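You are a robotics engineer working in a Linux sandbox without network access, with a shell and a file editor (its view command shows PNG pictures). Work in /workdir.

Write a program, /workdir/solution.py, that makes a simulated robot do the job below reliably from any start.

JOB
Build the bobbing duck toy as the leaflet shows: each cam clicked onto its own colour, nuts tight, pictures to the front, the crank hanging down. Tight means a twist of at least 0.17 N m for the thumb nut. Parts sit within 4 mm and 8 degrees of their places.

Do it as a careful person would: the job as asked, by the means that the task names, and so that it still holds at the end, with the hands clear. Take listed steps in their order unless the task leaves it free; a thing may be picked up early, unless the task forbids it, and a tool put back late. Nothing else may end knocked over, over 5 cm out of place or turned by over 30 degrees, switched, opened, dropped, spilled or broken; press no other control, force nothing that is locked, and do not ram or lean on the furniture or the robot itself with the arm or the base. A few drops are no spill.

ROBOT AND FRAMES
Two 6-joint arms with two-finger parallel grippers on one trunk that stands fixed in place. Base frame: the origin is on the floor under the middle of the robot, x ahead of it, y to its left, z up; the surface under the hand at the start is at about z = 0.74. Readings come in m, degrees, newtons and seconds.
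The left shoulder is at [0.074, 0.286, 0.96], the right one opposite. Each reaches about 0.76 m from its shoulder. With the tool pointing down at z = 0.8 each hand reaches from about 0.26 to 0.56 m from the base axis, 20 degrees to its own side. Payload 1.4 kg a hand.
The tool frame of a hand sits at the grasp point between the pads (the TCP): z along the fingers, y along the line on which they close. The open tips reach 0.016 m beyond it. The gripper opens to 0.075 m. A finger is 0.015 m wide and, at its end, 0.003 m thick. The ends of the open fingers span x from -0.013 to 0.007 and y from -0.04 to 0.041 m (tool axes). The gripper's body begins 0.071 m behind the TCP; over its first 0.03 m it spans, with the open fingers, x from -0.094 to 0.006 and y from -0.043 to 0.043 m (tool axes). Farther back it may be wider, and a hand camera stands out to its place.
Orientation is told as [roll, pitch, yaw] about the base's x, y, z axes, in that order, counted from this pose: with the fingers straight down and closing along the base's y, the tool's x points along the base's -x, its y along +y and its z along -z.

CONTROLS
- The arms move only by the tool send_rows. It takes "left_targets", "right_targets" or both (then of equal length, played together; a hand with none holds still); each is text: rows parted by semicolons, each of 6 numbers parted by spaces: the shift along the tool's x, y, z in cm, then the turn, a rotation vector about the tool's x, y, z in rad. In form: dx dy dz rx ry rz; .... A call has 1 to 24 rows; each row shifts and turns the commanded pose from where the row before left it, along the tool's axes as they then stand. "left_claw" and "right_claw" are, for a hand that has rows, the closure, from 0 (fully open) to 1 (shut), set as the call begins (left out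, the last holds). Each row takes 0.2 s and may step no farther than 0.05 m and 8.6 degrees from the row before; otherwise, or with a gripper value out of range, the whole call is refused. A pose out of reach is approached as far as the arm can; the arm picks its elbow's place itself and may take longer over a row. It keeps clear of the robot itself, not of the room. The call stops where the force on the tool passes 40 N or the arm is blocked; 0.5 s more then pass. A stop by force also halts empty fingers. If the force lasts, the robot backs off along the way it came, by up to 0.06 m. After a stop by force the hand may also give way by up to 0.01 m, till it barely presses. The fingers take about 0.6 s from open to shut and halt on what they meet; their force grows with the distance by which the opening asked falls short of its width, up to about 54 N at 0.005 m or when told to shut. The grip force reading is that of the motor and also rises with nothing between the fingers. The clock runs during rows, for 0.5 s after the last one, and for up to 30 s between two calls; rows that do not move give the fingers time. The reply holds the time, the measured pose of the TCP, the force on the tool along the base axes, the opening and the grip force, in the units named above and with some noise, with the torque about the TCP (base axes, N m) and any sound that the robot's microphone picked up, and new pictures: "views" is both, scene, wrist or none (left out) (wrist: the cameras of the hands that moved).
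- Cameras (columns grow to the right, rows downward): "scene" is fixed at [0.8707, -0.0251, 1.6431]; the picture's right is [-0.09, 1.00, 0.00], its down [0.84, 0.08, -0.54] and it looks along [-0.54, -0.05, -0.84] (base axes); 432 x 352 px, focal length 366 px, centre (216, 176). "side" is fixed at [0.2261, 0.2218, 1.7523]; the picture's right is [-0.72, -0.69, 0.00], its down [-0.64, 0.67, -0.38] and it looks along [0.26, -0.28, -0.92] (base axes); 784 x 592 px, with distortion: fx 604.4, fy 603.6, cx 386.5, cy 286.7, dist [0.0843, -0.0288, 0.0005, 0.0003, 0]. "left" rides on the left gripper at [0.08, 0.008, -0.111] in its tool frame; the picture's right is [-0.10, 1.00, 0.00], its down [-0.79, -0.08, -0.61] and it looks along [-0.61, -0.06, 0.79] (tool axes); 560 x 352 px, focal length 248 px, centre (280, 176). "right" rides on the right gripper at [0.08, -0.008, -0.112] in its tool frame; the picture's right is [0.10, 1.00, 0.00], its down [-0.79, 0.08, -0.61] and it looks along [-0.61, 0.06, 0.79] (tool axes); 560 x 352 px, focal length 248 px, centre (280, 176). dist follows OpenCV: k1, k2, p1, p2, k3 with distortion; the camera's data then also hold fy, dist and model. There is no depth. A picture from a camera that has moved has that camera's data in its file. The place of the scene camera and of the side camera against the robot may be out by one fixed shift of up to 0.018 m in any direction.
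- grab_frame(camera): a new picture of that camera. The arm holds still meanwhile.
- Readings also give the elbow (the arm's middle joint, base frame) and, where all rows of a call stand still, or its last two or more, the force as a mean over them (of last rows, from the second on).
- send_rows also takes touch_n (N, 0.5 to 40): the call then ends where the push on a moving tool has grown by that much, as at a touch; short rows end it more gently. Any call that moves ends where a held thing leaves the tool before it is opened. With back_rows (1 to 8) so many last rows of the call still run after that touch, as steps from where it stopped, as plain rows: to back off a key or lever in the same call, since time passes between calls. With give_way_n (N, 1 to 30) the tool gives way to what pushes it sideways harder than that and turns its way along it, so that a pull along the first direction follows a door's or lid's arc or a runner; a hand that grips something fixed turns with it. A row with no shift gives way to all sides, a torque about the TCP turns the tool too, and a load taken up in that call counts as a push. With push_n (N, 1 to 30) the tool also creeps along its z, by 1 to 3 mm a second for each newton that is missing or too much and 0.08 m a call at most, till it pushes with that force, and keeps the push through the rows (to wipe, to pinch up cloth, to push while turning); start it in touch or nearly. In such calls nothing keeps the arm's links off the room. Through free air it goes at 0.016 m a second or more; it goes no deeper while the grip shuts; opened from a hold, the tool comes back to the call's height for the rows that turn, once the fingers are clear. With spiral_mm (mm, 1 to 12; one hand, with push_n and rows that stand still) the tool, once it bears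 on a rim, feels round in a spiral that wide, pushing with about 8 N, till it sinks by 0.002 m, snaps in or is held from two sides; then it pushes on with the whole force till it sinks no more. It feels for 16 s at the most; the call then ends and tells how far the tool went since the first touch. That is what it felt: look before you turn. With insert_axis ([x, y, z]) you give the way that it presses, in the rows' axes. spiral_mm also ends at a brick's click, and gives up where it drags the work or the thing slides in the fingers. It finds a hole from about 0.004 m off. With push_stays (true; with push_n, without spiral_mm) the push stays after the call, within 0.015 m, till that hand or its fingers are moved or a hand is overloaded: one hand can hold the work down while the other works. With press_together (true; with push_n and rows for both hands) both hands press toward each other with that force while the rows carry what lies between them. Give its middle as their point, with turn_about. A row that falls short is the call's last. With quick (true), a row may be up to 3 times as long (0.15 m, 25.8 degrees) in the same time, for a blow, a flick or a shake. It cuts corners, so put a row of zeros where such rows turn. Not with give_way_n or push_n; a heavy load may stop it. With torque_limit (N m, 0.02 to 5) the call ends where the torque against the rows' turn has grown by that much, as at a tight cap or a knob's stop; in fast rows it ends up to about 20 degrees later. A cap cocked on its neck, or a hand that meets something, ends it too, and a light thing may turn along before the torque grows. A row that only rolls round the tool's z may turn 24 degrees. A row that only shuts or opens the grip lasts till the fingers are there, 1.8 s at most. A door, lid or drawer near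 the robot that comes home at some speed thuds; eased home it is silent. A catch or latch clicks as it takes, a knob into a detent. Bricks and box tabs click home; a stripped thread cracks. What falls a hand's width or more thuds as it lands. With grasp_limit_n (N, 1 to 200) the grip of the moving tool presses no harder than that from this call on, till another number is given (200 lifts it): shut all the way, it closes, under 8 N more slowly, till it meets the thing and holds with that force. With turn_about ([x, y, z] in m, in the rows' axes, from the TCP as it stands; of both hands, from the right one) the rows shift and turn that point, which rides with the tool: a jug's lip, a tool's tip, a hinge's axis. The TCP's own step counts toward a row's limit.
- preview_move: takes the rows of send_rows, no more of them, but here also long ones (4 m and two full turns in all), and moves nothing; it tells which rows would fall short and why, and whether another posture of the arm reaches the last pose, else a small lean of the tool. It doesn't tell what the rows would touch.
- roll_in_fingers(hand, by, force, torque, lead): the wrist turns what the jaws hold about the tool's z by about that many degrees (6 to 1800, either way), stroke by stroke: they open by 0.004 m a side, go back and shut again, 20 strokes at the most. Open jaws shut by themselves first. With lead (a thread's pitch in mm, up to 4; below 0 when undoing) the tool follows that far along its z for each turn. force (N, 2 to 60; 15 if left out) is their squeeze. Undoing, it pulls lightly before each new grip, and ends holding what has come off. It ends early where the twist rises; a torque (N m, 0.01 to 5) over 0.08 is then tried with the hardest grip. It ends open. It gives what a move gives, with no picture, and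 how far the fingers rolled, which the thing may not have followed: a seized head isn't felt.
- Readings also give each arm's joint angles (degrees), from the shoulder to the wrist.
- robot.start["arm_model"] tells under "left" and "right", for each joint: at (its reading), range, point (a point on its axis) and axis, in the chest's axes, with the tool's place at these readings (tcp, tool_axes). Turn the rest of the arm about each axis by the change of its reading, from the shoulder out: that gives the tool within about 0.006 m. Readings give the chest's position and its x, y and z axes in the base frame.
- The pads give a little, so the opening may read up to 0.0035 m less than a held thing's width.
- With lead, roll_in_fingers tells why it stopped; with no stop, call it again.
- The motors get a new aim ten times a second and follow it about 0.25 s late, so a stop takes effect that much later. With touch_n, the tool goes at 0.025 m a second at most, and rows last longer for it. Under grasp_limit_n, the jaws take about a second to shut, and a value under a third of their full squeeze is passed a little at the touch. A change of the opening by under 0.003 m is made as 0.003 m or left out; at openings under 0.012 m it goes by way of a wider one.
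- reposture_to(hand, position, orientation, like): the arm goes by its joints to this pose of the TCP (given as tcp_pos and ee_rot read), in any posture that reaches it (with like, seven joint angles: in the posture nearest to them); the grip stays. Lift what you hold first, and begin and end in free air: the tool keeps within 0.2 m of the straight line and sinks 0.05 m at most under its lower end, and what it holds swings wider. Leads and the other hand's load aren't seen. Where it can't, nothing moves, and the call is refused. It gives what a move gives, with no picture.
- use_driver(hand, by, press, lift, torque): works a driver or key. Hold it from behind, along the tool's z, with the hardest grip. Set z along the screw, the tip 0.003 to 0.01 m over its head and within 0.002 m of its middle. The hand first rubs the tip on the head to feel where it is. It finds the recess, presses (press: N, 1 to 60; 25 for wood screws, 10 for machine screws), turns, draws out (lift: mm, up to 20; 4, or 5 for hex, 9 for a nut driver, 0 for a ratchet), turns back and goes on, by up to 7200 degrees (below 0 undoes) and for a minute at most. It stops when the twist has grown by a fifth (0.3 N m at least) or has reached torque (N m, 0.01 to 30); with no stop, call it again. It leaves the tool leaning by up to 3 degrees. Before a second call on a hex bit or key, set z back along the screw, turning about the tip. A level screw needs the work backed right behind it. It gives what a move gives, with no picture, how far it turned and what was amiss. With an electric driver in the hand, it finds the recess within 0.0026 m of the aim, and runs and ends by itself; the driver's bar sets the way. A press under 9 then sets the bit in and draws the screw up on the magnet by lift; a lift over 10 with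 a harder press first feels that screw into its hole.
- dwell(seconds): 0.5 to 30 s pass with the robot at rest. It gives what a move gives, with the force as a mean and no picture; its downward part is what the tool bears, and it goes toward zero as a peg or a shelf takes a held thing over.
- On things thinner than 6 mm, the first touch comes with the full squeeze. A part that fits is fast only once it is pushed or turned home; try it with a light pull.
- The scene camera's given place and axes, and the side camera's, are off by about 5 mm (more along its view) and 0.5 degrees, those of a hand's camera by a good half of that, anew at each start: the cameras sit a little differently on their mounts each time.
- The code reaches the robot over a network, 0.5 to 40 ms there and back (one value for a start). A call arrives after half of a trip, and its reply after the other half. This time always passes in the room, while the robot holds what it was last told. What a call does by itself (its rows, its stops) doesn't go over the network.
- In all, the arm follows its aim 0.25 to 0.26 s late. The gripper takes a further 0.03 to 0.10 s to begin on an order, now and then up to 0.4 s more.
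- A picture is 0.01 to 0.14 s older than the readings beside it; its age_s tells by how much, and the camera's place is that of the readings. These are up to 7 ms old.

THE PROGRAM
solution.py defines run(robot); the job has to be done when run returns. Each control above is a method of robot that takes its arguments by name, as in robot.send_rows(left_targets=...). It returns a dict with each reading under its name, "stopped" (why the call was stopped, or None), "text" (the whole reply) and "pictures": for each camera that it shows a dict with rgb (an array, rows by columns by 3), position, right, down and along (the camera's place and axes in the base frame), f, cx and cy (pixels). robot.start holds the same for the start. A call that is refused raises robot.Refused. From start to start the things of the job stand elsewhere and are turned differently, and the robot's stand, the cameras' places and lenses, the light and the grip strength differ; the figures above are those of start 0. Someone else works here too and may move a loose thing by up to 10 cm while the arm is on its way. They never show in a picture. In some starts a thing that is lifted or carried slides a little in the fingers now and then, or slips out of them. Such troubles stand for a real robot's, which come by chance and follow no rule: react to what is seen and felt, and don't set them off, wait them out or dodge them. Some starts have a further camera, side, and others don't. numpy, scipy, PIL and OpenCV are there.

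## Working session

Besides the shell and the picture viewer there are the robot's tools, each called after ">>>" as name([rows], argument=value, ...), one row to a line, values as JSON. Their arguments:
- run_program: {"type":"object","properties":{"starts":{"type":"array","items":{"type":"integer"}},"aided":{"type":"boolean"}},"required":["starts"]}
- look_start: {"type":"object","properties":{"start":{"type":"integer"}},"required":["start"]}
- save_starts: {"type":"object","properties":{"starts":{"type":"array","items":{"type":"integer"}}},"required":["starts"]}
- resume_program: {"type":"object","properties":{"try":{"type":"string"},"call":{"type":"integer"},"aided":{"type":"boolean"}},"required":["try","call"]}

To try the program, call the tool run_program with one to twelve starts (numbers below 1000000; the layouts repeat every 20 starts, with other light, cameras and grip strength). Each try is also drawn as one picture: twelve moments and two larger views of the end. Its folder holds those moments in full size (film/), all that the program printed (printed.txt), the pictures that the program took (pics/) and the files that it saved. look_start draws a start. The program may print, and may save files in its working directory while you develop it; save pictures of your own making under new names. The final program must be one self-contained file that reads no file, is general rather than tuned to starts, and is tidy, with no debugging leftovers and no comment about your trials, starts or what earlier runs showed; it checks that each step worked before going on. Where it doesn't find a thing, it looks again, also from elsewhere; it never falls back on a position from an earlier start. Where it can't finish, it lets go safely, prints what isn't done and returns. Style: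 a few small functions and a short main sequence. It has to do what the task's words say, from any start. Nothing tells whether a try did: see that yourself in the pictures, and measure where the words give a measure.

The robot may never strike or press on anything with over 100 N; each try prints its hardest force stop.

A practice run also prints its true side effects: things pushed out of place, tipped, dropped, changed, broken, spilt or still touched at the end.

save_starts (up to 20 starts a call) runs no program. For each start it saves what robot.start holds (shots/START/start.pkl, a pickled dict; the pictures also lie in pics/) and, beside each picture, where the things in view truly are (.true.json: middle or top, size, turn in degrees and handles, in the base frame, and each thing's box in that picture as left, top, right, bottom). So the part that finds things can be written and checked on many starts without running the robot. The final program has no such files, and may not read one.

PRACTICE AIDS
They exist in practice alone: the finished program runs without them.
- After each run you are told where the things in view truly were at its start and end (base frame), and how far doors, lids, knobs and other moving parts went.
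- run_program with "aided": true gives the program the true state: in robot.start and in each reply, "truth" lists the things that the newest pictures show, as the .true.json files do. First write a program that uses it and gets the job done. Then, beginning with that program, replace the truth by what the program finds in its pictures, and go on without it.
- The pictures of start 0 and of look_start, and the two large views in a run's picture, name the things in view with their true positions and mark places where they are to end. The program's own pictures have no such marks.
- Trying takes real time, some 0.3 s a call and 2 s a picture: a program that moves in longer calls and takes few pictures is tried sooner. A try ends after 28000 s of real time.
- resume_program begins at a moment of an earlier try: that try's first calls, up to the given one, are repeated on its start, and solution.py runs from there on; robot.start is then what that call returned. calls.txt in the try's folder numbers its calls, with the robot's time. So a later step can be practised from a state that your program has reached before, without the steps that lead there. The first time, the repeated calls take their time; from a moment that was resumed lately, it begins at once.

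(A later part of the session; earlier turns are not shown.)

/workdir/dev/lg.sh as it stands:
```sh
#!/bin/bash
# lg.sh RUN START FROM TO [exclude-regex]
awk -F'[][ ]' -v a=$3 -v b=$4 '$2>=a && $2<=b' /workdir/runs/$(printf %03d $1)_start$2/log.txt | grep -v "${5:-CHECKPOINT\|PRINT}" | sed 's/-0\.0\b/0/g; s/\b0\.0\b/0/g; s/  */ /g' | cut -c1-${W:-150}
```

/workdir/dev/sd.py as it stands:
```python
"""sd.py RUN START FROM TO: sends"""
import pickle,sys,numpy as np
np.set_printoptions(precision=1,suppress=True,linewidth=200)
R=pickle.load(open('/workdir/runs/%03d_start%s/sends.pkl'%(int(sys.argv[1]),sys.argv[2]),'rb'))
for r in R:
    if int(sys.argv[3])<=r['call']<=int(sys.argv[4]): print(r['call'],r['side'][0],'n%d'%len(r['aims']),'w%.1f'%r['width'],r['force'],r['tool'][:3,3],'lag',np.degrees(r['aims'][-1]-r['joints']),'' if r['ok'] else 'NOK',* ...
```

>>> run_program(starts=[152,156,130,131,133,134,135,137,138,139,143,148])

```text
start 152: the program ran to its end; ended at 1948 s after 1082 calls; force stops 0; side effects: none; picture: runs/052_start152/film.png
truly, at the start (base frame, m): side cheek middle [0.484, 0.26, 0.792], turned -90.0 degrees; side cheek middle [0.484, 0.16, 0.792], turned -90.0 degrees; crankshaft middle [0.479, -0.061, 0.778], turned -90.0 degrees; pond deck middle [0.224, -0.06, 0.757], turned -90.0 degrees; push rod middle [0.484, -0.27, 0.789], turned -90.0 degrees; rod duck middle [0.324, -0.259, 0.765], turned -90.0 degrees; push rod middle [0.484, -0.33, 0.789], turned -90.0 degrees; rod duck middle [0.304, -0.331, 0.765], turned -90.0 degrees; push rod middle [0.484, -0.39, 0.789], turned -90.0 degrees; rod duck middle [0.324, -0.403, 0.765], turned -90.0 degrees; teal wave crest middle [0.349, 0.23, 0.767], turned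 -90.0 degrees; blue wave crest middle [0.414, 0.23, 0.772], turned -90.0 degrees; bulrush middle [0.279, 0.275, 0.793], turned -90.0 degrees; bulrush middle [0.279, 0.145, 0.793], turned -90.0 degrees; card frog middle [0.279, 0.21, 0.774], turned -90.0 degrees; red cam middle [0.402, -0.409, 0.754], turned 160.0 degrees
truly, at the end (base frame, m): side cheek middle [0.358, 0.04, 0.795], turned -180.0 degrees; side cheek middle [0.36, -0.159, 0.795], turned -180.0 degrees; crankshaft middle [0.36, -0.076, 0.792], turned -89.0 degrees; pond deck middle [0.359, -0.059, 0.845], turned -90.0 degrees; push rod middle [0.36, -0.014, 0.866], turned 0.0 degrees; rod duck middle [0.358, -0.103, 0.897], turned -90.0 degrees; push rod middle [0.359, -0.059, 0.858], turned -90.0 degrees; rod duck middle [0.363, -0.014, 0.908], turned -90.0 degrees; push rod middle [0.358, -0.104, 0.855], turned 0.0 degrees; rod duck middle [0.36, -0.058, 0.9], turned -89.0 degrees; teal wave crest middle [0.34, -0.059, 0.856], turned -90.0 degrees; blue wave crest middle [0.378, -0.059, 0.861], turned -90.0 degrees; bulrush middle [0.311, 0.012, 0.796], turned -90.0 degrees; bulrush middle [0.312, -0.132, 0.796], turned -90.0 degrees; card frog middle [0.311, -0.06, 0.777], turned -90.0 degrees; red cam middle [0.359, -0.015, 0.811], turned -90.0 degrees
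The toy is built.

start 156: the program ran to its end; ended at 1640 s after 892 calls; force stops 0; side effects: none; picture: runs/052_start156/film.png
truly, at the start (base frame, m): side cheek middle [0.484, 0.36, 0.792], turned -90.0 degrees; side cheek middle [0.484, 0.26, 0.792], turned -90.0 degrees; crankshaft middle [0.479, 0.04, 0.778], turned -90.0 degrees; pond deck middle [0.224, 0.04, 0.757], turned -90.0 degrees; push rod middle [0.484, -0.17, 0.789], turned -90.0 degrees; rod duck middle [0.324, -0.159, 0.765], turned -90.0 degrees; push rod middle [0.484, -0.23, 0.789], turned -90.0 degrees; rod duck middle [0.323, -0.245, 0.765], turned 39.0 degrees; push rod middle [0.484, -0.29, 0.789], turned -90.0 degrees; rod duck middle [0.324, -0.303, 0.765], turned -90.0 degrees; teal wave crest middle [0.349, 0.33, 0.767], turned -90.0 degrees; blue wave crest middle [0.414, 0.33, 0.772], turned -90.0 degrees; bulrush middle [0.279, 0.375, 0.793], turned -90.0 degrees; bulrush middle [0.279, 0.245, 0.793], turned -90.0 degrees; card frog middle [0.279, 0.31, 0.774], turned -90.0 degrees; red cam middle [0.409, -0.295, 0.765], turned -90.0 degrees
truly, at the end (base frame, m): side cheek middle [0.355, 0.141, 0.795], turned -179.0 degrees; side cheek middle [0.359, -0.059, 0.795], turned -179.0 degrees; crankshaft middle [0.357, 0.025, 0.792], turned -89.0 degrees; pond deck middle [0.356, 0.041, 0.845], turned -89.0 degrees; push rod middle [0.354, 0.086, 0.866], turned -89.0 degrees; rod duck middle [0.356, -0.003, 0.897], turned -90.0 degrees; push rod middle [0.356, 0.041, 0.858], turned 1.0 degrees; rod duck middle [0.355, 0.042, 0.9], turned -89.0 degrees; push rod middle [0.356, -0.004, 0.855], turned 1.0 degrees; rod duck middle [0.353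, 0.087, 0.908], turned -89.0 degrees; teal wave crest middle [0.337, 0.041, 0.856], turned -89.0 degrees; blue wave crest middle [0.375, 0.042, 0.861], turned -89.0 degrees; bulrush middle [0.307, 0.111, 0.796], turned -89.0 degrees; bulrush middle [0.31, -0.032, 0.796], turned -89.0 degrees; card frog middle [0.309, 0.04, 0.777], turned -89.0 degrees; red cam middle [0.356, 0.086, 0.811], turned -89.0 degrees
The toy is built.

start 130: the program ran to its end; ended at 1849 s after 1057 calls; force stops 0; side effects: none; picture: runs/052_start130/film.png
truly, at the start (base frame, m): side cheek middle [0.584, 0.26, 0.792], turned -90.0 degrees; side cheek middle [0.584, 0.16, 0.792], turned -90.0 degrees; crankshaft middle [0.579, -0.061, 0.778], turned -90.0 degrees; pond deck middle [0.324, -0.06, 0.757], turned -90.0 degrees; push rod middle [0.584, -0.27, 0.789], turned -90.0 degrees; rod duck middle [0.427, -0.246, 0.765], turned 71.0 degrees; push rod middle [0.584, -0.33, 0.789], turned -90.0 degrees; rod duck middle [0.426, -0.313, 0.765], turned 103.0 degrees; push rod middle [0.584, -0.39, 0.789], turned -90.0 degrees; rod duck middle [0.424, -0.403, 0.765], turned -90.0 degrees; teal wave crest middle [0.449, 0.23, 0.767], turned -90.0 degrees; blue wave crest middle [0.514, 0.23, 0.772], turned -90.0 degrees; bulrush middle [0.379, 0.275, 0.793], turned -90.0 degrees; bulrush middle [0.379, 0.145, 0.793], turned -90.0 degrees; card frog middle [0.379, 0.21, 0.774], turned -90.0 degrees; red cam middle [0.509, -0.395, 0.765], turned -90.0 degrees
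truly, at the end (base frame, m): side cheek middle [0.459, 0.042, 0.795], turned -179.0 degrees; side cheek middle [0.462, -0.158, 0.795], turned -179.0 degrees; crankshaft middle [0.461, -0.074, 0.792], turned -89.0 degrees; pond deck middle [0.46, -0.058, 0.845], turned -89.0 degrees; push rod middle [0.458, -0.013, 0.866], turned -89.0 degrees; rod duck middle [0.458, -0.057, 0.9], turned -89.0 degrees; push rod middle [0.459, -0.058, 0.858], turned -89.0 degrees; rod duck middle [0.456, -0.012, 0.908], turned -89.0 degrees; push rod middle [0.46, -0.103, 0.855], turned -89.0 degrees; rod duck middle [0.46, -0.102, 0.897], turned -89.0 degrees; teal wave crest middle [0.441, -0.057, 0.856], turned -89.0 degrees; blue wave crest middle [0.479, -0.057, 0.861], turned -89.0 degrees; bulrush middle [0.411, 0.013, 0.796], turned -89.0 degrees; bulrush middle [0.413, -0.131, 0.796], turned -89.0 degrees; card frog middle [0.412, -0.059, 0.777], turned -89.0 degrees; red cam middle [0.46, -0.013, 0.811], turned 92.0 degrees
The toy is built.

start 131: the program ran to its end; ended at 1664 s after 889 calls; force stops 0; side effects: none; picture: runs/052_start131/film.png
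truly, at the start (base frame, m): side cheek middle [0.484, 0.31, 0.792], turned -90.0 degrees; side cheek middle [0.484, 0.21, 0.792], turned -90.0 degrees; crankshaft middle [0.479, -0.01, 0.778], turned -90.0 degrees; pond deck middle [0.224, -0.01, 0.757], turned -90.0 degrees; push rod middle [0.484, -0.22, 0.789], turned -90.0 degrees; rod duck middle [0.324, -0.209, 0.765], turned -90.0 degrees; push rod middle [0.484, -0.28, 0.789], turned -90.0 degrees; rod duck middle [0.304, -0.281, 0.765], turned -90.0 degrees; push rod middle [0.484, -0.34, 0.789], turned -90.0 degrees; rod duck middle [0.327, -0.366, 0.765], turned -104.0 degrees; teal wave crest middle [0.349, 0.28, 0.767], turned -90.0 degrees; blue wave crest middle [0.414, 0.28, 0.772], turned -90.0 degrees; bulrush middle [0.279, 0.325, 0.793], turned -90.0 degrees; bulrush middle [0.279, 0.195, 0.793], turned -90.0 degrees; card frog middle [0.279, 0.26, 0.774], turned -90.0 degrees; red cam middle [0.409, -0.345, 0.765], turned -90.0 degrees
truly, at the end (base frame, m): side cheek middle [0.358, 0.091, 0.795], turned -179.0 degrees; side cheek middle [0.36, -0.109, 0.795], turned -179.0 degrees; crankshaft middle [0.36, -0.025, 0.792], turned -89.0 degrees; pond deck middle [0.358, -0.009, 0.845], turned -89.0 degrees; push rod middle [0.357, 0.036, 0.866], turned 1.0 degrees; rod duck middle [0.358, -0.008, 0.9], turned -89.0 degrees; push rod middle [0.358, -0.009, 0.858], turned 1.0 degrees; rod duck middle [0.357, -0.052, 0.897], turned -89.0 degrees; push rod middle [0.358, -0.054, 0.855], turned -89.0 degrees; rod duck middle [0.356, 0.037, 0.908], turned -89.0 degrees; teal wave crest middle [0.339, -0.009, 0.856], turned -89.0 degrees; blue wave crest middle [0.377, -0.008, 0.861], turned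 -89.0 degrees; bulrush middle [0.31, 0.062, 0.796], turned -89.0 degrees; bulrush middle [0.312, -0.082, 0.796], turned -89.0 degrees; card frog middle [0.311, -0.01, 0.777], turned -89.0 degrees; red cam middle [0.359, 0.035, 0.811], turned -89.0 degrees
The toy is built.

start 133: the program ran to its end; ended at 1585 s after 906 calls; force stops 0; side effects: none; picture: runs/052_start133/film.png
truly, at the start (base frame, m): side cheek middle [0.534, 0.31, 0.792], turned -90.0 degrees; side cheek middle [0.534, 0.21, 0.792], turned -90.0 degrees; crankshaft middle [0.529, -0.011, 0.778], turned -90.0 degrees; pond deck middle [0.274, -0.01, 0.757], turned -90.0 degrees; push rod middle [0.534, -0.22, 0.789], turned -90.0 degrees; rod duck middle [0.374, -0.209, 0.765], turned -90.0 degrees; push rod middle [0.534, -0.28, 0.789], turned -90.0 degrees; rod duck middle [0.338, -0.298, 0.765], turned -134.0 degrees; push rod middle [0.534, -0.34, 0.789], turned -90.0 degrees; rod duck middle [0.374, -0.353, 0.765], turned -90.0 degrees; teal wave crest middle [0.399, 0.28, 0.767], turned -90.0 degrees; blue wave crest middle [0.464, 0.28, 0.772], turned -90.0 degrees; bulrush middle [0.329, 0.325, 0.793], turned -90.0 degrees; bulrush middle [0.329, 0.195, 0.793], turned -90.0 degrees; card frog middle [0.329, 0.26, 0.774], turned -90.0 degrees; red cam middle [0.459, -0.345, 0.765], turned -90.0 degrees
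truly, at the end (base frame, m): side cheek middle [0.41, 0.091, 0.795], turned -180.0 degrees; side cheek middle [0.411, -0.109, 0.795], turned -180.0 degrees; crankshaft middle [0.411, -0.024, 0.792], turned -90.0 degrees; pond deck middle [0.411, -0.009, 0.845], turned -90.0 degrees; push rod middle [0.412, 0.036, 0.866], turned -90.0 degrees; rod duck middle [0.414, -0.053, 0.897], turned -90.0 degrees; push rod middle [0.412, -0.009, 0.858], turned 0.0 degrees; rod duck middle [0.414, 0.037, 0.908], turned -89.0 degrees; push rod middle [0.412, -0.054, 0.855], turned 0.0 degrees; rod duck middle [0.414, -0.008, 0.9], turned -90.0 degrees; teal wave crest middle [0.392, -0.008, 0.856], turned -90.0 degrees; blue wave crest middle [0.43, -0.008, 0.861], turned -90.0 degrees; bulrush middle [0.362, 0.063, 0.796], turned -90.0 degrees; bulrush middle [0.362, -0.081, 0.796], turned -90.0 degrees; card frog middle [0.362, -0.009, 0.777], turned -90.0 degrees; red cam middle [0.41, 0.037, 0.811], turned 91.0 degrees
The toy is built.

start 134: the program ran to its end; ended at 1632 s after 875 calls; force stops 0; side effects: none; picture: runs/052_start134/film.png
truly, at the start (base frame, m): side cheek middle [0.484, 0.26, 0.792], turned -90.0 degrees; side cheek middle [0.484, 0.16, 0.792], turned -90.0 degrees; crankshaft middle [0.479, -0.061, 0.778], turned -90.0 degrees; pond deck middle [0.224, -0.06, 0.757], turned -90.0 degrees; push rod middle [0.484, -0.27, 0.789], turned -90.0 degrees; rod duck middle [0.324, -0.259, 0.765], turned -90.0 degrees; push rod middle [0.484, -0.33, 0.789], turned -90.0 degrees; rod duck middle [0.326, -0.335, 0.765], turned -135.0 degrees; push rod middle [0.484, -0.39, 0.789], turned -90.0 degrees; rod duck middle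 [0.324, -0.403, 0.765], turned -90.0 degrees; teal wave crest middle [0.349, 0.23, 0.767], turned -90.0 degrees; blue wave crest middle [0.414, 0.23, 0.772], turned -90.0 degrees; bulrush middle [0.279, 0.275, 0.793], turned -90.0 degrees; bulrush middle [0.279, 0.145, 0.793], turned -90.0 degrees; card frog middle [0.279, 0.21, 0.774], turned -90.0 degrees; red cam middle [0.423, -0.409, 0.754], turned -70.0 degrees
truly, at the end (base frame, m): side cheek middle [0.357, 0.042, 0.795], turned -179.0 degrees; side cheek middle [0.36, -0.158, 0.795], turned -179.0 degrees; crankshaft middle [0.359, -0.073, 0.792], turned -89.0 degrees; pond deck middle [0.359, -0.058, 0.845], turned -89.0 degrees; push rod middle [0.359, -0.013, 0.866], turned 1.0 degrees; rod duck middle [0.361, -0.057, 0.9], turned -89.0 degrees; push rod middle [0.359, -0.058, 0.858], turned 1.0 degrees; rod duck middle [0.36, -0.102, 0.897], turned -89.0 degrees; push rod middle [0.36, -0.103, 0.855], turned -89.0 degrees; rod duck middle [0.36, -0.011, 0.908], turned -89.0 degrees; teal wave crest middle [0.34, -0.057, 0.856], turned -89.0 degrees; blue wave crest middle [0.378, -0.057, 0.861], turned -89.0 degrees; bulrush middle [0.31, 0.013, 0.796], turned -89.0 degrees; bulrush middle [0.312, -0.131, 0.796], turned -89.0 degrees; card frog middle [0.311, -0.058, 0.777], turned -89.0 degrees; red cam middle [0.358, -0.013, 0.811], turned -89.0 degrees
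The toy is built.

start 135: the program ran to its end; ended at 2060 s after 1142 calls; force stops 0; side effects: none; picture: runs/052_start135/film.png
truly, at the start (base frame, m): side cheek middle [0.584, 0.31, 0.792], turned -90.0 degrees; side cheek middle [0.584, 0.21, 0.792], turned -90.0 degrees; crankshaft middle [0.579, -0.01, 0.778], turned -90.0 degrees; pond deck middle [0.324, -0.01, 0.757], turned -90.0 degrees; push rod middle [0.584, -0.22, 0.789], turned -90.0 degrees; rod duck middle [0.434, -0.224, 0.765], turned -66.0 degrees; push rod middle [0.584, -0.28, 0.789], turned -90.0 degrees; rod duck middle [0.404, -0.281, 0.765], turned -90.0 degrees; push rod middle [0.584, -0.34, 0.789], turned -90.0 degrees; rod duck middle [0.435, -0.345, 0.765], turned 105.0 degrees; teal wave crest middle [0.449, 0.28, 0.767], turned -90.0 degrees; blue wave crest middle [0.514, 0.28, 0.772], turned -90.0 degrees; bulrush middle [0.379, 0.325, 0.793], turned -90.0 degrees; bulrush middle [0.379, 0.195, 0.793], turned -90.0 degrees; card frog middle [0.379, 0.26, 0.774], turned -90.0 degrees; red cam middle [0.509, -0.345, 0.765], turned -90.0 degrees
truly, at the end (base frame, m): side cheek middle [0.466, 0.093, 0.795], turned -179.0 degrees; side cheek middle [0.471, -0.107, 0.795], turned -179.0 degrees; crankshaft middle [0.469, -0.022, 0.792], turned -89.0 degrees; pond deck middle [0.468, -0.006, 0.845], turned -89.0 degrees; push rod middle [0.466, 0.038, 0.866], turned -89.0 degrees; rod duck middle [0.465, 0.039, 0.908], turned -89.0 degrees; push rod middle [0.467, -0.007, 0.858], turned -89.0 degrees; rod duck middle [0.467, -0.005, 0.9], turned -89.0 degrees; push rod middle [0.468, -0.051, 0.855], turned -89.0 degrees; rod duck middle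 [0.468, -0.05, 0.897], turned -89.0 degrees; teal wave crest middle [0.449, -0.006, 0.856], turned -89.0 degrees; blue wave crest middle [0.487, -0.007, 0.861], turned -89.0 degrees; bulrush middle [0.419, 0.065, 0.796], turned -89.0 degrees; bulrush middle [0.422, -0.08, 0.796], turned -89.0 degrees; card frog middle [0.42, -0.008, 0.777], turned -89.0 degrees; red cam middle [0.467, 0.038, 0.811], turned -89.0 degrees
The toy is built.

start 137: the program ran to its end; ended at 1938 s after 1083 calls; force stops 0; side effects: none; picture: runs/052_start137/film.png
truly, at the start (base frame, m): side cheek middle [0.484, 0.31, 0.792], turned -90.0 degrees; side cheek middle [0.484, 0.21, 0.792], turned -90.0 degrees; crankshaft middle [0.479, -0.011, 0.778], turned -90.0 degrees; pond deck middle [0.224, -0.01, 0.757], turned -90.0 degrees; push rod middle [0.484, -0.22, 0.789], turned -90.0 degrees; rod duck middle [0.324, -0.209, 0.765], turned -90.0 degrees; push rod middle [0.484, -0.28, 0.789], turned -90.0 degrees; rod duck middle [0.324, -0.293, 0.765], turned -13.0 degrees; push rod middle [0.484, -0.34, 0.789], turned -90.0 degrees; rod duck middle [0.324, -0.353, 0.765], turned -90.0 degrees; teal wave crest middle [0.349, 0.28, 0.767], turned -90.0 degrees; blue wave crest middle [0.414, 0.28, 0.772], turned -90.0 degrees; bulrush middle [0.279, 0.325, 0.793], turned -90.0 degrees; bulrush middle [0.279, 0.195, 0.793], turned -90.0 degrees; card frog middle [0.279, 0.26, 0.774], turned -90.0 degrees; red cam middle [0.409, -0.345, 0.765], turned -90.0 degrees
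truly, at the end (base frame, m): side cheek middle [0.355, 0.092, 0.795], turned -179.0 degrees; side cheek middle [0.36, -0.108, 0.795], turned -178.0 degrees; crankshaft middle [0.358, -0.024, 0.792], turned -89.0 degrees; pond deck middle [0.356, -0.008, 0.845], turned -89.0 degrees; push rod middle [0.354, 0.038, 0.866], turned 1.0 degrees; rod duck middle [0.356, -0.006, 0.9], turned -89.0 degrees; push rod middle [0.356, -0.007, 0.858], turned 1.0 degrees; rod duck middle [0.355, -0.052, 0.897], turned -88.0 degrees; push rod middle [0.357, -0.053, 0.855], turned 1.0 degrees; rod duck middle [0.353, 0.039, 0.908], turned -88.0 degrees; teal wave crest middle [0.338, -0.008, 0.856], turned -88.0 degrees; blue wave crest middle [0.376, -0.007, 0.861], turned -89.0 degrees; bulrush middle [0.308, 0.063, 0.796], turned -89.0 degrees; bulrush middle [0.311, -0.081, 0.796], turned -89.0 degrees; card frog middle [0.309, -0.01, 0.777], turned -89.0 degrees; red cam middle [0.356, 0.036, 0.811], turned -90.0 degrees
Not done: the straight stand of the blue cam's duck

start 138: the program ran to its end; ended at 2022 s after 1114 calls; force stops 0; side effects: none; picture: runs/052_start138/film.png
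truly, at the start (base frame, m): side cheek middle [0.534, 0.31, 0.792], turned -90.0 degrees; side cheek middle [0.534, 0.21, 0.792], turned -90.0 degrees; crankshaft middle [0.529, -0.01, 0.778], turned -90.0 degrees; pond deck middle [0.274, -0.01, 0.757], turned -90.0 degrees; push rod middle [0.534, -0.22, 0.789], turned -90.0 degrees; rod duck middle [0.374, -0.209, 0.765], turned -90.0 degrees; push rod middle [0.534, -0.28, 0.789], turned -90.0 degrees; rod duck middle [0.334, -0.288, 0.765], turned 25.0 degrees; push rod middle [0.534, -0.34, 0.789], turned -90.0 degrees; rod duck middle [0.374, -0.353, 0.765], turned -90.0 degrees; teal wave crest middle [0.399, 0.28, 0.767], turned -90.0 degrees; blue wave crest middle [0.464, 0.28, 0.772], turned -90.0 degrees; bulrush middle [0.329, 0.325, 0.793], turned -90.0 degrees; bulrush middle [0.329, 0.195, 0.793], turned -90.0 degrees; card frog middle [0.329, 0.26, 0.774], turned -90.0 degrees; red cam middle [0.475, -0.362, 0.754], turned -130.0 degrees
truly, at the end (base frame, m): side cheek middle [0.412, 0.09, 0.795], turned 180.0 degrees; side cheek middle [0.412, -0.11, 0.795], turned -180.0 degrees; crankshaft middle [0.412, -0.025, 0.792], turned -90.0 degrees; pond deck middle [0.411, -0.01, 0.845], turned -90.0 degrees; push rod middle [0.41, 0.035, 0.866], turned -90.0 degrees; rod duck middle [0.409, -0.054, 0.897], turned -90.0 degrees; push rod middle [0.41, -0.01, 0.858], turned 0.0 degrees; rod duck middle [0.409, 0.036, 0.908], turned -90.0 degrees; push rod middle [0.41, -0.055, 0.855], turned 0.0 degrees; rod duck middle [0.409, -0.009, 0.9], turned -90.0 degrees; teal wave crest middle [0.392, -0.009, 0.856], turned -90.0 degrees; blue wave crest middle [0.43, -0.01, 0.861], turned -90.0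 degrees; bulrush middle [0.364, 0.062, 0.796], turned -90.0 degrees; bulrush middle [0.363, -0.081, 0.796], turned -90.0 degrees; red cam middle [0.412, 0.035, 0.811], turned 89.0 degrees; green cam middle [0.412, -0.01, 0.805], turned 90.0 degrees
The toy is built.

start 139: the program ran to its end; ended at 2034 s after 1133 calls; force stops 0; side effects: none; picture: runs/052_start139/film.png
truly, at the start (base frame, m): side cheek middle [0.484, 0.26, 0.792], turned -90.0 degrees; side cheek middle [0.484, 0.16, 0.792], turned -90.0 degrees; crankshaft middle [0.479, -0.061, 0.778], turned -90.0 degrees; pond deck middle [0.224, -0.06, 0.757], turned -90.0 degrees; push rod middle [0.484, -0.27, 0.789], turned -90.0 degrees; rod duck middle [0.312, -0.26, 0.765], turned -42.0 degrees; push rod middle [0.484, -0.33, 0.789], turned -90.0 degrees; rod duck middle [0.33, -0.325, 0.765], turned -168.0 degrees; push rod middle [0.484, -0.39, 0.789], turned -90.0 degrees; rod duck middle [0.324, -0.403, 0.765], turned -90.0 degrees; teal wave crest middle [0.349, 0.23, 0.767], turned -90.0 degrees; blue wave crest middle [0.414, 0.23, 0.772], turned -90.0 degrees; bulrush middle [0.279, 0.275, 0.793], turned -90.0 degrees; bulrush middle [0.279, 0.145, 0.793], turned -90.0 degrees; card frog middle [0.279, 0.21, 0.774], turned -90.0 degrees; red cam middle [0.409, -0.395, 0.765], turned -90.0 degrees
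truly, at the end (base frame, m): side cheek middle [0.357, 0.04, 0.795], turned -180.0 degrees; side cheek middle [0.359, -0.16, 0.795], turned -179.0 degrees; crankshaft middle [0.358, -0.075, 0.792], turned -89.0 degrees; pond deck middle [0.357, -0.059, 0.845], turned -89.0 degrees; push rod middle [0.355, -0.015, 0.866], turned 1.0 degrees; rod duck middle [0.355, -0.104, 0.897], turned -89.0 degrees; push rod middle [0.356, -0.06, 0.858], turned 1.0 degrees; rod duck middle [0.354, -0.014, 0.908], turned -90.0 degrees; push rod middle [0.356, -0.105, 0.855], turned 0.0 degrees; rod duck middle [0.354, -0.059, 0.9], turned -90.0 degrees; teal wave crest middle [0.338, -0.059, 0.856], turned -89.0 degrees; blue wave crest middle [0.376, -0.059, 0.861], turned -89.0 degrees; bulrush middle [0.309, 0.012, 0.796], turned -90.0 degrees; bulrush middle [0.31, -0.132, 0.796], turned -89.0 degrees; card frog middle [0.309, -0.06, 0.777], turned -90.0 degrees; red cam middle [0.357, -0.014, 0.811], turned 90.0 degrees
The toy is built.

start 143: the program ran to its end; ended at 1735 s after 940 calls; force stops 0; side effects: none; picture: runs/052_start143/film.png
truly, at the start (base frame, m): side cheek middle [0.484, 0.41, 0.792], turned -90.0 degrees; side cheek middle [0.484, 0.31, 0.792], turned -90.0 degrees; crankshaft middle [0.479, 0.09, 0.778], turned -90.0 degrees; pond deck middle [0.224, 0.09, 0.757], turned -90.0 degrees; push rod middle [0.484, -0.12, 0.789], turned -90.0 degrees; rod duck middle [0.324, -0.109, 0.765], turned -90.0 degrees; push rod middle [0.484, -0.18, 0.789], turned -90.0 degrees; rod duck middle [0.341, -0.182, 0.765], turned -36.0 degrees; push rod middle [0.484, -0.24, 0.789], turned -90.0 degrees; rod duck middle [0.314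, -0.243, 0.765], turned 145.0 degrees; teal wave crest middle [0.349, 0.38, 0.767], turned -90.0 degrees; blue wave crest middle [0.414, 0.38, 0.772], turned -90.0 degrees; bulrush middle [0.279, 0.425, 0.793], turned -90.0 degrees; bulrush middle [0.279, 0.295, 0.793], turned -90.0 degrees; card frog middle [0.279, 0.36, 0.774], turned -90.0 degrees; red cam middle [0.409, -0.245, 0.765], turned -90.0 degrees
truly, at the end (base frame, m): side cheek middle [0.358, 0.19, 0.795], turned 0.0 degrees; side cheek middle [0.359, -0.01, 0.795], turned -179.0 degrees; crankshaft middle [0.358, 0.074, 0.792], turned -90.0 degrees; pond deck middle [0.358, 0.09, 0.845], turned -90.0 degrees; push rod middle [0.359, 0.135, 0.866], turned -90.0 degrees; rod duck middle [0.357, 0.091, 0.9], turned -90.0 degrees; push rod middle [0.357, 0.09, 0.858], turned -90.0 degrees; rod duck middle [0.36, 0.136, 0.908], turned -89.0 degrees; push rod middle [0.359, 0.046, 0.855], turned 0.0 degrees; rod duck middle [0.36, 0.047, 0.897], turned -89.0 degrees; teal wave crest middle [0.339, 0.09, 0.856], turned -90.0 degrees; blue wave crest middle [0.377, 0.09, 0.861], turned -90.0 degrees; bulrush middle [0.31, 0.162, 0.796], turned -90.0 degrees; bulrush middle [0.311, 0.018, 0.796], turned -90.0 degrees; card frog middle [0.31, 0.09, 0.777], turned -90.0 degrees; red cam middle [0.358, 0.135, 0.811], turned 91.0 degrees
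The toy is built.

start 148: the program ran to its end; ended at 1743 s after 962 calls; force stops 0; side effects: none; picture: runs/052_start148/film.png
truly, at the start (base frame, m): side cheek middle [0.534, 0.26, 0.792], turned -90.0 degrees; side cheek middle [0.534, 0.16, 0.792], turned -90.0 degrees; crankshaft middle [0.529, -0.061, 0.778], turned -90.0 degrees; pond deck middle [0.274, -0.06, 0.757], turned -90.0 degrees; push rod middle [0.534, -0.27, 0.789], turned -90.0 degrees; rod duck middle [0.374, -0.259, 0.765], turned -90.0 degrees; push rod middle [0.534, -0.33, 0.789], turned -90.0 degrees; rod duck middle [0.354, -0.331, 0.765], turned -90.0 degrees; push rod middle [0.534, -0.39, 0.789], turned -90.0 degrees; rod duck middle [0.374, -0.403, 0.765], turned -90.0 degrees; teal wave crest middle [0.399, 0.23, 0.767], turned -90.0 degrees; blue wave crest middle [0.464, 0.23, 0.772], turned -90.0 degrees; bulrush middle [0.329, 0.275, 0.793], turned -90.0 degrees; bulrush middle [0.329, 0.145, 0.793], turned -90.0 degrees; card frog middle [0.329, 0.21, 0.774], turned -90.0 degrees; red cam middle [0.459, -0.395, 0.765], turned -90.0 degrees
truly, at the end (base frame, m): side cheek middle [0.41, 0.041, 0.795], turned -180.0 degrees; side cheek middle [0.411, -0.159, 0.795], turned -180.0 degrees; crankshaft middle [0.41, -0.075, 0.792], turned -90.0 degrees; pond deck middle [0.409, -0.059, 0.845], turned -90.0 degrees; push rod middle [0.408, -0.014, 0.866], turned 0.0 degrees; rod duck middle [0.408, -0.058, 0.9], turned -90.0 degrees; push rod middle [0.409, -0.059, 0.858], turned 0.0 degrees; rod duck middle [0.407, -0.013, 0.908], turned -90.0 degrees; push rod middle [0.409, -0.104, 0.855], turned 0.0 degrees; rod duck middle [0.408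, -0.103, 0.897], turned -90.0 degrees; teal wave crest middle [0.39, -0.058, 0.856], turned -90.0 degrees; blue wave crest middle [0.428, -0.058, 0.861], turned -90.0 degrees; bulrush middle [0.362, 0.013, 0.796], turned -90.0 degrees; bulrush middle [0.362, -0.131, 0.796], turned -90.0 degrees; card frog middle [0.362, -0.059, 0.777], turned -90.0 degrees; red cam middle [0.41, -0.015, 0.811], turned 90.0 degrees
The toy is built.
```

```bash
cd /workdir; for s in 152 156 130 131 133 134 135 137 138 139 143 148; do echo "== $s $(grep -c TROUBLE runs/052_start$s/log.txt) troubles"; grep "TROUBLE\|ERROR\|SOUND.*thud\|STOPPED" runs/052_start$s/log.txt | cut -c1-110; grep "duck_offset" runs/052_start$s/log.txt | sed 's/duck_offset -> //; s/ cam.s duck//' | tr '\n' ' '; echo; done
```

```text
== 152 0 troubles
[1021 1826] red [-4.4 -0.3] [1041 1867] red [-3.6 -0.4] [1058 1896] red [ 2.7 -0.8] [1060 1899] green [-3.3 -0.4] [1079 1939] green [ 0.6 -0.5] [1081 1942] blue [-2.5  0.1] 
== 156 0 troubles
[856 1566] red [-4.2 -0.3] [870 1592] red [-4.1 -0.2] [884 1618] red [-3.5 -0.1] [886 1621] green [-1.9  0. ] [890 1633] blue [-2.  -0.3] 
== 130 1 troubles
[267 492] TROUBLE the pond deck has slid in the fingers
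[1021 1781] red [-3.2 -0.9] [1037 1809] red [-3.3 -0.8] [1052 1837] red [-3.1 -0.8] [1054 1840] green [-2.5 -0.8] [1056 1844] blue [-2.  -1.2] 
== 131 1 troubles
[676 1265] TROUBLE the red cam's duck is not where it was
[853 1590] red [-4.6  0.4] [867 1616] red [-2.7  0.2] [871 1628] green [-1.7  0.4] [873 1632] blue [-3.5  0.9] [888 1659] blue [-3.  1.] 
== 133 0 troubles
[899 1563] red [ 2.7 -0.2] [903 1576] green [ 2.6 -0.3] [905 1580] blue [ 2.  -0.3] 
== 134 0 troubles
[853 1592] red [-3.6  0.1] [870 1620] red [1.4 0.2] [872 1624] green [ 1.6 -0.2] [874 1627] blue [-0.4  0.4] 
== 135 3 troubles
[234 470] TROUBLE the toy has shifted
[256 524] TROUBLE the green cam is not where it was
[266 549] TROUBLE the green cam is not where it was
[1135 2038] red [-2.5 -1. ] [1139 2051] green [-1.9 -0.1] [1141 2054] blue [-2.3  0.3] 
== 137 1 troubles
[760 1350] TROUBLE the blue cam's duck has slid in the fingers
[872 1572] red [-4.5  0.5] [887 1599] red [-3.4 -0.2] [901 1626] red [-3.6 -0.2] [904 1638] green [-4.3 -0.1] [925 1680] green [2.7 0.7] [927 1683] blue [-3.4 -0.6] [945 1712] blue [-3.4 -0.2] [965 1744] blue [-4.4 -0.4] [967 1747] blue [-4.5 -0.5] [985 1776] blue [-3.9 -0.5] [1005 1807] blue [-3.8 -0.7] [1007 1810] blue [-3.9 -0.7] [1023 1838] blue [-3.5  0.1] [1043 1870] blue [-3.9 -0.2] [1045 1873] blue [-4.  -0.2] [1063 1902] blue [-3.9 -0.3] [1082 1933] blue [-4.  -0.3] 
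== 138 1 troubles
[139 267] TROUBLE the green cam is not where it was
[1024 1862] red [-4.1 -1. ] [1038 1888] red [-4.1 -0.8] [1056 1917] red [-2.5 -0.7] [1059 1929] green [-3.1 -0.4] [1076 1956] green [-2.7 -0.2] [1078 1959] blue [-4.2 -0.2] [1096 1989] blue [-3.2  0.1] [1113 2017] blue [-3.2 -0.2] 
== 139 0 troubles
[1069 1915] red [-4.9 -0.5] [1084 1942] red [ 1.8 -0.5] [1086 1945] green [-2.9 -0.7] [1101 1972] green [-3.2 -0.6] [1116 1999] green [-3.  -0.4] [1118 2002] blue [-2.9 -0.6] [1132 2028] blue [-3.  0.] 
== 143 0 troubles
[935 1723] red [ 1.5 -0.9] [937 1726] green [-1.7 -0.3] [939 1729] blue [0.5 0.3] 
== 148 0 troubles
[905 1648] red [-4.2 -0.6] [924 1677] red [-3.1 -0.4] [926 1680] green [-3.8 -0.6] [943 1708] green [-1.9 -0.7] [945 1711] blue [-3.9 -0.3] [961 1738] blue [-2.6 -0.3] 
```

View /workdir/runs/052_start138/film.png

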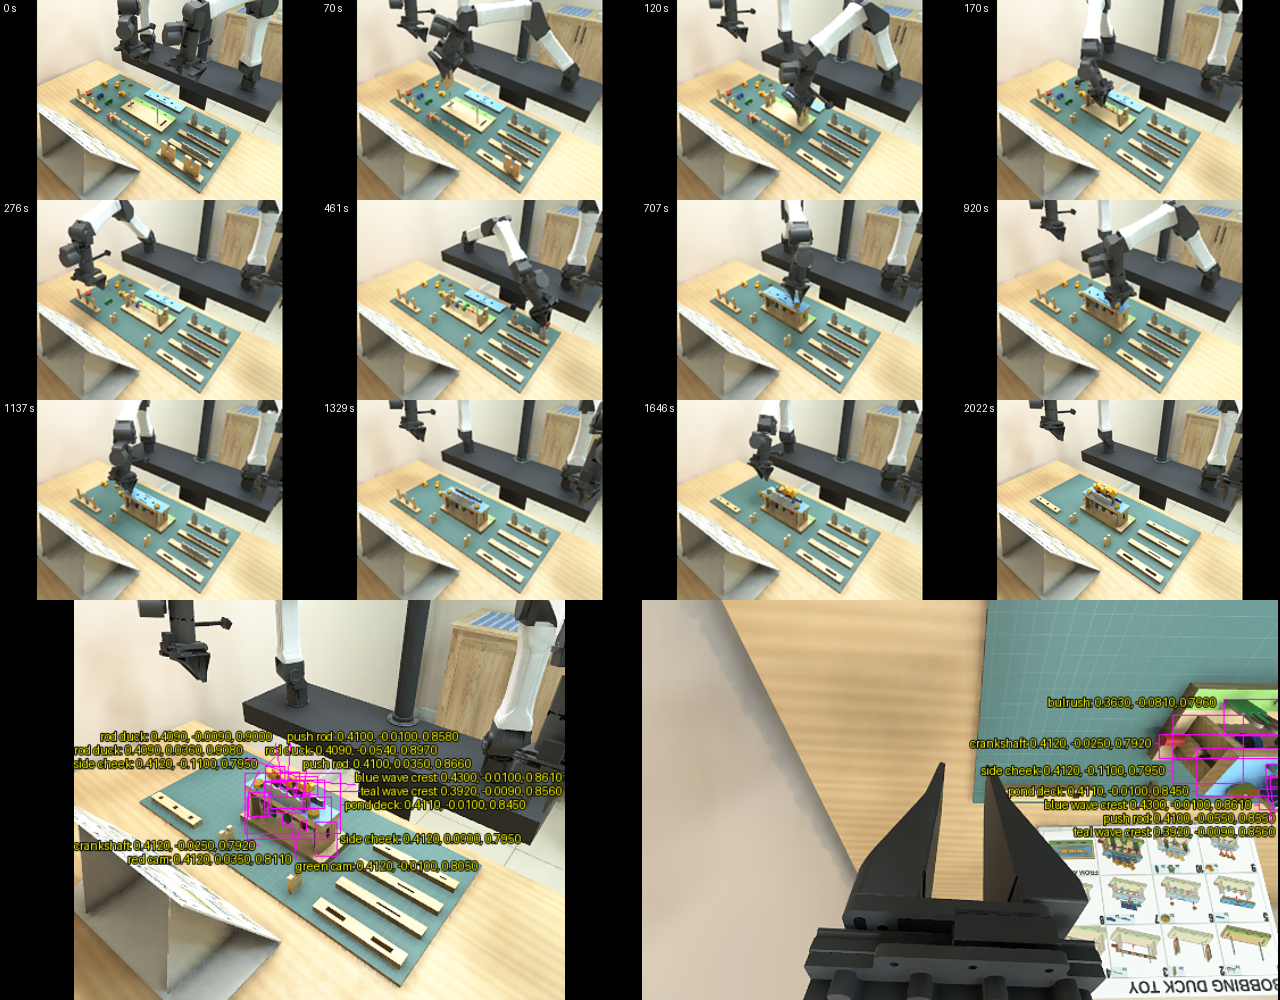

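```bash
cd /workdir; dev/lg.sh 52 137 925 1008 | cut -c1-120 | head -60; cd dev; python3 sd.py 52 137 928 966; ls ../runs/052_start137/ck | sort -n | tail -5; grep -h "DONE pond deck\|DONE card frog" ../runs/052_*/log.txt
```

```text
[925 1680] LOOK 152 r (0.2 -0.1 0.2 | 0 0 0) 0.98/287 1.00/378 1.00/13 
[925 1680] fit green cam's duck ok 0.82/75 (2.4 0.3 0.2 | -0.4 3.5 0.2) s2
[925 1680] duck_offset -> green cam's duck [2.7 0.7]
[927 1683] LOOK 153 r (0.1 -0.3 0 | 0 0 0) 0.99/315 0.99/334 1.00/14 
[927 1683] fit blue cam's duck ok 0.89/89 (-2.0 -0.8 -0.1 | 1.1 -2.8 0.5) s2
[927 1683] duck_offset -> blue cam's duck [-3.4 -0.6]
[930 1691] LOOK 154 r (0.3 -0.3 -0.5 | -0.2 -0.1 -0.2) 0.97/489 0.96/69 0.99/79 
[930 1691] fit blue cam's duck ok 0.91/73 (-0.9 -1.8 -0.1 | 2.5 -1.3 -0.1) s1
[933 1695] LOOK 155 r (-0.3 0.2 0.2 | -0.1 -0.1 0.1) 0.98/519 0.94/70 0.99/71 base(0 -0.7 0 | 0 0 0) 
[933 1695] fit blue cam's duck ok 0.85/89 (-1.0 -1.2 -0.2 | 1.6 -1.5 -0.2) s1
[945 1712] LOOK 156 r (-0.2 0.1 0.3 | 0.2 0.1 0.1) 0.99/319 0.99/341 0.86/14 base(-0.6 1.1 0 | 0 0 0) 
[945 1712] fit blue cam's duck ok 0.89/89 (-2.0 -0.5 -0.1 | 0.6 -2.8 1.3) s2
[945 1712] duck_offset -> blue cam's duck [-3.4 -0.2]
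[948 1720] LOOK 157 r (-0.5 1.0 -0.2 | -0.1 -0.1 0.2) 0.96/497 0.84/93 0.98/81 base(0.6 -0.5 0 | 0 0 0) 
[948 1720] fit blue cam's duck ok 0.82/69 (-1.0 -1.4 0 | 2.0 -1.5 0.8) s1
[953 1726] LOOK 158 r (0.6 -0.9 -0.2 | -0.1 -0.1 -0.2) 0.97/515 0.93/88 1.00/76 
[953 1726] fit blue cam's duck ok 0.80/91 (-1.1 -1.0 -0.2 | 1.4 -1.6 0.9) s1
[965 1744] LOOK 159 r (0 -0.1 0.3 | 0.2 0.1 0) 0.98/316 0.99/341 0.94/16 base(-0.6 0.8 0 | 0 0 -0.1) 
[965 1744] fit blue cam's duck ok 0.91/89 (-2.7 -0.7 -0.1 | 0.8 -3.9 1.1) s2
[965 1744] duck_offset -> blue cam's duck [-4.4 -0.4]
[967 1747] LOOK 160 r (-0.1 0 0 | 0 0 0.1) 0.99/322 0.99/339 0.89/18 
[967 1747] fit blue cam's duck ok 0.91/87 (-2.8 -0.7 -0.1 | 0.9 -3.9 1.0) s2
[967 1747] duck_offset -> blue cam's duck [-4.5 -0.5]
[970 1754] LOOK 161 r (0.2 -0.2 -0.3 | -0.1 0 -0.1) 0.97/486 1.00/67 0.96/75 
[970 1754] fit blue cam's duck ok 0.88/79 (-1.8 -1.8 -0.1 | 2.5 -2.5 0.7) s2
[973 1758] LOOK 162 r (-0.3 -0.1 0 | -0.1 0 0) 0.97/510 0.91/75 1.00/57 base(0.1 -1.2 0 | 0 0 0) 
[973 1758] fit blue cam's duck ok 0.86/90 (-1.7 -1.1 -0.2 | 1.5 -2.5 0.8) s2
[985 1776] LOOK 163 r (-0.1 0.4 0.4 | 0.2 0.1 0.1) 0.98/314 0.99/342 1.00/11 base(-0.5 1.2 0 | 0 0 -0.1) 
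[985 1776] fit blue cam's duck ok 0.85/90 (-2.4 -0.7 -0.1 | 0.9 -3.3 1.3) s2
[985 1776] duck_offset -> blue cam's duck [-3.9 -0.5]
[988 1784] LOOK 164 r (-0.7 0.8 -0.3 | -0.1 0 0.2) 0.96/496 0.87/89 0.99/86 
[988 1784] fit blue cam's duck ok 0.84/70 (-1.3 -1.6 0 | 2.2 -1.9 0.7) s2
[993 1789] LOOK 165 r (0.1 -0.1 0 | -0.1 -0.1 0) 0.97/513 0.95/91 0.99/81 
[993 1789] fit blue cam's duck ok 0.79/89 (-1.4 -1.3 -0.2 | 1.6 -2.0 0.6) s1
[1005 1807] LOOK 166 r (0.8 -0.7 0.5 | 0.1 0 -0.1) 0.98/323 0.99/330 1.00/14 base(-0.5 0.9 0 | 0 0 -0.1) 
[1005 1807] fit blue cam's duck ok 0.89/83 (-2.3 -0.8 -0.1 | 1.1 -3.2 1.2) s2
[1005 1807] duck_offset -> blue cam's duck [-3.8 -0.7]
[1007 1810] LOOK 167 r (-0.3 0 -0.2 | 0 0.1 0.1) 0.98/324 0.99/339 1.00/16 
[1007 1810] fit blue cam's duck ok 0.85/88 (-2.3 -0.9 -0.1 | 1.2 -3.2 0.8) s2
[1007 1810] duck_offset -> blue cam's duck [-3.9 -0.7]
928 r n3 w30.9 [2.2, 1.6, 1.9] [-35.1 -41.8 231.4] lag [ 0.   0.3 -0.8  0.3 -0.  -0.5]  0.5872170439414115
929 r n23 w30.9 [0.7, 0.0, 0.4] [ -6.9 -45.2 201.6] lag [-0.1  0.1 -0.3 -0.   0.  -0.6] 
930 r n1 w30.9 [1.7, 2.3, 1.3] [ -6.9 -45.3 201.6] lag [-0.1  0.1 -0.3 -0.   0.  -0.7]  wrist
931 r n1 w30.9 [-3.1, -2.5, -1.0] [ -4.9 -48.1 199.4] lag [-0.3  1.2 -1.3  0.6  0.3 -0.4] 
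932 r n6 w30.9 [2.3, 0.7, 1.9] [ -4.2 -45.6 158.6] lag [ 0.2  1.2 -0.5  0.5 -0.  -0.9] 
933 r n1 w30.9 [0.1, 0.5, 2.0] [ -4.6 -45.8 158. ] lag [ 0.1  1.1 -0.6  0.5 -0.  -0.9]  wrist
934 r n3 w30.9 [-1.8, -1.7, 0.4] [ -4.9 -46.1 155.6] lag [ 0.3  1.5 -1.3  0.7 -0.5 -1. ] 
935 r n1 w30.9 [0.1, 0.0, 1.2] [ -4.7 -46.1 155.6] lag [ 0.   1.5 -1.3  0.8 -0.5 -1. ] 
936 r n1 w30.9 [-2.3, -2.9, -0.8] [ -5.8 -47.  152.9] lag [ 0.   1.2 -1.3  0.5 -0.6 -0.9] 
937 r n1 w30.9 [-0.1, 0.3, -0.4] [ -5.5 -46.9 153.1] lag [ 0.   0.5 -1.4  0.7 -0.7 -1. ] 
938 r n3 w16.2 [2.4, 1.1, 0.6] [ -4.7 -46.4 153. ] lag [ 0.   0.4 -0.3  0.5 -0.3 -0.6]  1.0
939 r n4 w16.2 [-2.7, -1.6, 1.0] [ -1.8 -45.4 153.1] lag [-0.2  1.7 -1.6  0.9 -0.7 -1.2] 
940 r n1 w16.2 [2.3, 2.1, 1.8] [ -1.9 -45.5 153.4] lag [ 0.   0.5 -0.4  0.3 -0.3 -0.5] 
941 r n3 w22.2 [1.5, 1.6, 0.8] [ -1.8 -45.6 153.1] lag [ 0.   0.4 -0.4  0.3 -0.3 -0.6]  0.7043941411451398
942 r n9 w22.2 [-2.1, -2.4, -1.6] [ -2.9 -46.7 195.2] lag [ 0.   0.3 -1.2  0.6 -0.3 -0.6] 
944 r n25 w22.2 [0.4, 0.6, 0.0] [-31.8 -42.4 234. ] lag [ 0.2  0.7 -1.1  0.9 -0.7 -1. ] 
945 r n1 w22.2 [0.4, 0.0, -0.1] [-31.8 -42.5 234.1] lag [ 0.2  0.7 -1.1  0.9 -0.6 -1. ]  wrist
946 r n3 w31.2 [2.1, 2.0, 1.1] [-32.5 -43.4 231.9] lag [ 0.   0.3 -0.9  0.6 -0.1 -0.7]  0.5872170439414115
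947 r n24 w31.2 [1.0, 0.0, 1.2] [ -7.7 -45.4 200.4] lag [ 0.   0.8 -1.6  0.8 -0.1 -0.7] 
948 r n1 w31.2 [1.8, 2.3, 1.3] [ -7.8 -45.3 200.4] lag [ 0.   0.8 -1.6  0.8 -0.2 -0.7]  wrist
949 r n1 w31.2 [-2.6, -1.7, -0.9] [ -5.8 -47.6 199.8] lag [-0.2  1.5 -1.6  0.5  0.1 -0.6] 
950 r n1 w31.2 [-2.3, -2.9, -0.3] [ -5.2 -47.2 198.3] lag [ 0.   1.2 -1.3  0.4 -0.4 -1.1] 
951 r n1 w31.2 [-2.6, -2.6, -1.6] [ -4.6 -46.3 197.8] lag [ 0.   1.  -1.2  0.2 -0.1 -0.8] 
952 r n6 w31.2 [0.0, 0.4, 1.3] [ -5.6 -44.8 158.1] lag [ 0.1  1.4 -0.9  0.5 -0.2 -0.9] 
953 r n1 w31.2 [0.7, -0.7, 1.9] [ -5.7 -44.8 158. ] lag [ 0.1  1.4 -0.9  0.5 -0.2 -0.9]  wrist
954 r n3 w31.2 [-1.1, -1.6, -0.2] [ -6.1 -44.8 154.8] lag [ 0.2  1.6 -1.5  0.5 -0.7 -0.9] 
955 r n1 w31.2 [-0.5, 1.0, 0.2] [ -5.2 -45.4 154.2] lag [-0.3  1.4 -1.4  0.8 -0.4 -0.7] 
956 r n1 w31.2 [-3.3, -4.5, -1.0] [ -6.2 -45.9 154.2] lag [-0.   1.4 -1.4  0.6 -0.1 -0.8] 
957 r n1 w31.2 [-1.3, -0.7, -0.1] [ -5.4 -45.9 154. ] lag [-0.3  1.3 -1.3  0.7 -0.1 -0.9] 
958 r n3 w16.2 [1.8, 1.1, -0.1] [ -4.6 -45.5 153.9] lag [-0.   0.5 -0.5  0.6 -0.1 -0.6]  1.0
959 r n4 w16.2 [-3.6, -2.8, 0.4] [ -2.6 -44.2 153.4] lag [-0.5  1.8 -1.9  1.3  0.3 -0.9] 
960 r n1 w16.2 [3.3, 2.5, 1.1] [ -2.5 -44.6 153.6] lag [-0.   0.5 -0.5  0.4  0.  -0.6] 
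961 r n3 w22.2 [2.2, 1.9, -0.6] [ -3.9 -45.9 151.3] lag [-0.   0.4 -1.   0.5 -0.1 -0.5]  0.7043941411451398
962 r n9 w22.2 [-0.5, -0.6, -0.7] [ -6.5 -47.9 191.2] lag [-0.1  0.6 -2.2  1.2 -0.1 -0.7] 
964 r n26 w22.2 [0.7, 0.8, 1.2] [-32.7 -41.6 233.2] lag [ 0.2  0.5 -0.8  0.5 -0.7 -1.2] 
965 r n1 w22.2 [0.8, 0.9, 1.1] [-32.6 -41.7 233.3] lag [ 0.2  0.5 -0.8  0.5 -0.7 -1.2]  wrist
966 r n5 w22.2 [1.7, 1.2, 1.6] [-36.5 -41.4 233.4] lag [ 0.3  0.8 -1.3  1.1 -0.8 -1. ] 
742.pkl
760.pkl
787.pkl
820.pkl
843.pkl
[307 540] DONE pond deck (0.0 0.0 0.0 | -0.0 0.0 0.0)
[1017 1768] DONE card frog (0.0 0.0 0.0 | 0.0 -0.0 0.0)
[235 455] DONE pond deck (0.0 0.0 0.0 | -0.0 -0.0 0.0)
[848 1572] DONE card frog (0.0 -0.0 -0.0 | -0.0 0.0 -0.0)
[239 425] DONE pond deck (0.0 0.0 -0.0 | 0.0 0.0 0.0)
[894 1546] DONE card frog (0.0 0.0 0.0 | 0.0 0.0 -0.0)
[229 466] DONE pond deck (-0.0 0.0 0.0 | -0.0 -0.0 -0.0)
[849 1578] DONE card frog (0.0 0.0 0.0 | -0.0 0.0 -0.0)
[439 846] DONE pond deck (0.0 -0.0 0.0 | -0.0 -0.0 0.0)
[1130 2021] DONE card frog (0.0 0.0 0.0 | 0.0 0.0 -0.0)
[210 392] DONE pond deck (-0.0 0.0 0.0 | 0.0 0.0 0.0)
[867 1554] DONE card frog (0.0 0.0 0.0 | 0.0 -0.0 0.0)
[294 612] DONE pond deck (-0.0 0.0 -0.0 | -0.0 -0.0 -0.0)
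[1019 1843] DONE card frog (0.0 -0.0 -0.0 | -0.0 -0.0 -0.0)
[327 631] DONE pond deck (0.0 0.0 0.0 | 0.0 -0.0 -0.0)
[1065 1901] DONE card frog (0.0 -0.0 -0.0 | 0.0 -0.0 -0.0)
[276 544] DONE pond deck (-0.0 0.0 0.0 | -0.0 -0.0 0.0)
[928 1699] DONE card frog (0.0 -0.0 -0.0 | -0.0 0.0 0.0)
[269 535] DONE pond deck (-0.0 -0.0 -0.0 | 0.0 -0.0 0.0)
[901 1635] DONE card frog (0.0 0.0 0.0 | -0.0 0.0 -0.0)
[361 645] DONE pond deck (-0.0 0.0 0.0 | 0.0 0.0 -0.0)
[1017 1812] DONE card frog (0.0 0.0 0.0 | 0.0 0.0 -0.0)
[212 404] DONE pond deck (0.0 0.0 0.0 | 0.0 0.0 0.0)
[849 1542] DONE card frog (-0.0 0.0 0.0 | 0.0 0.0 -0.0)
```

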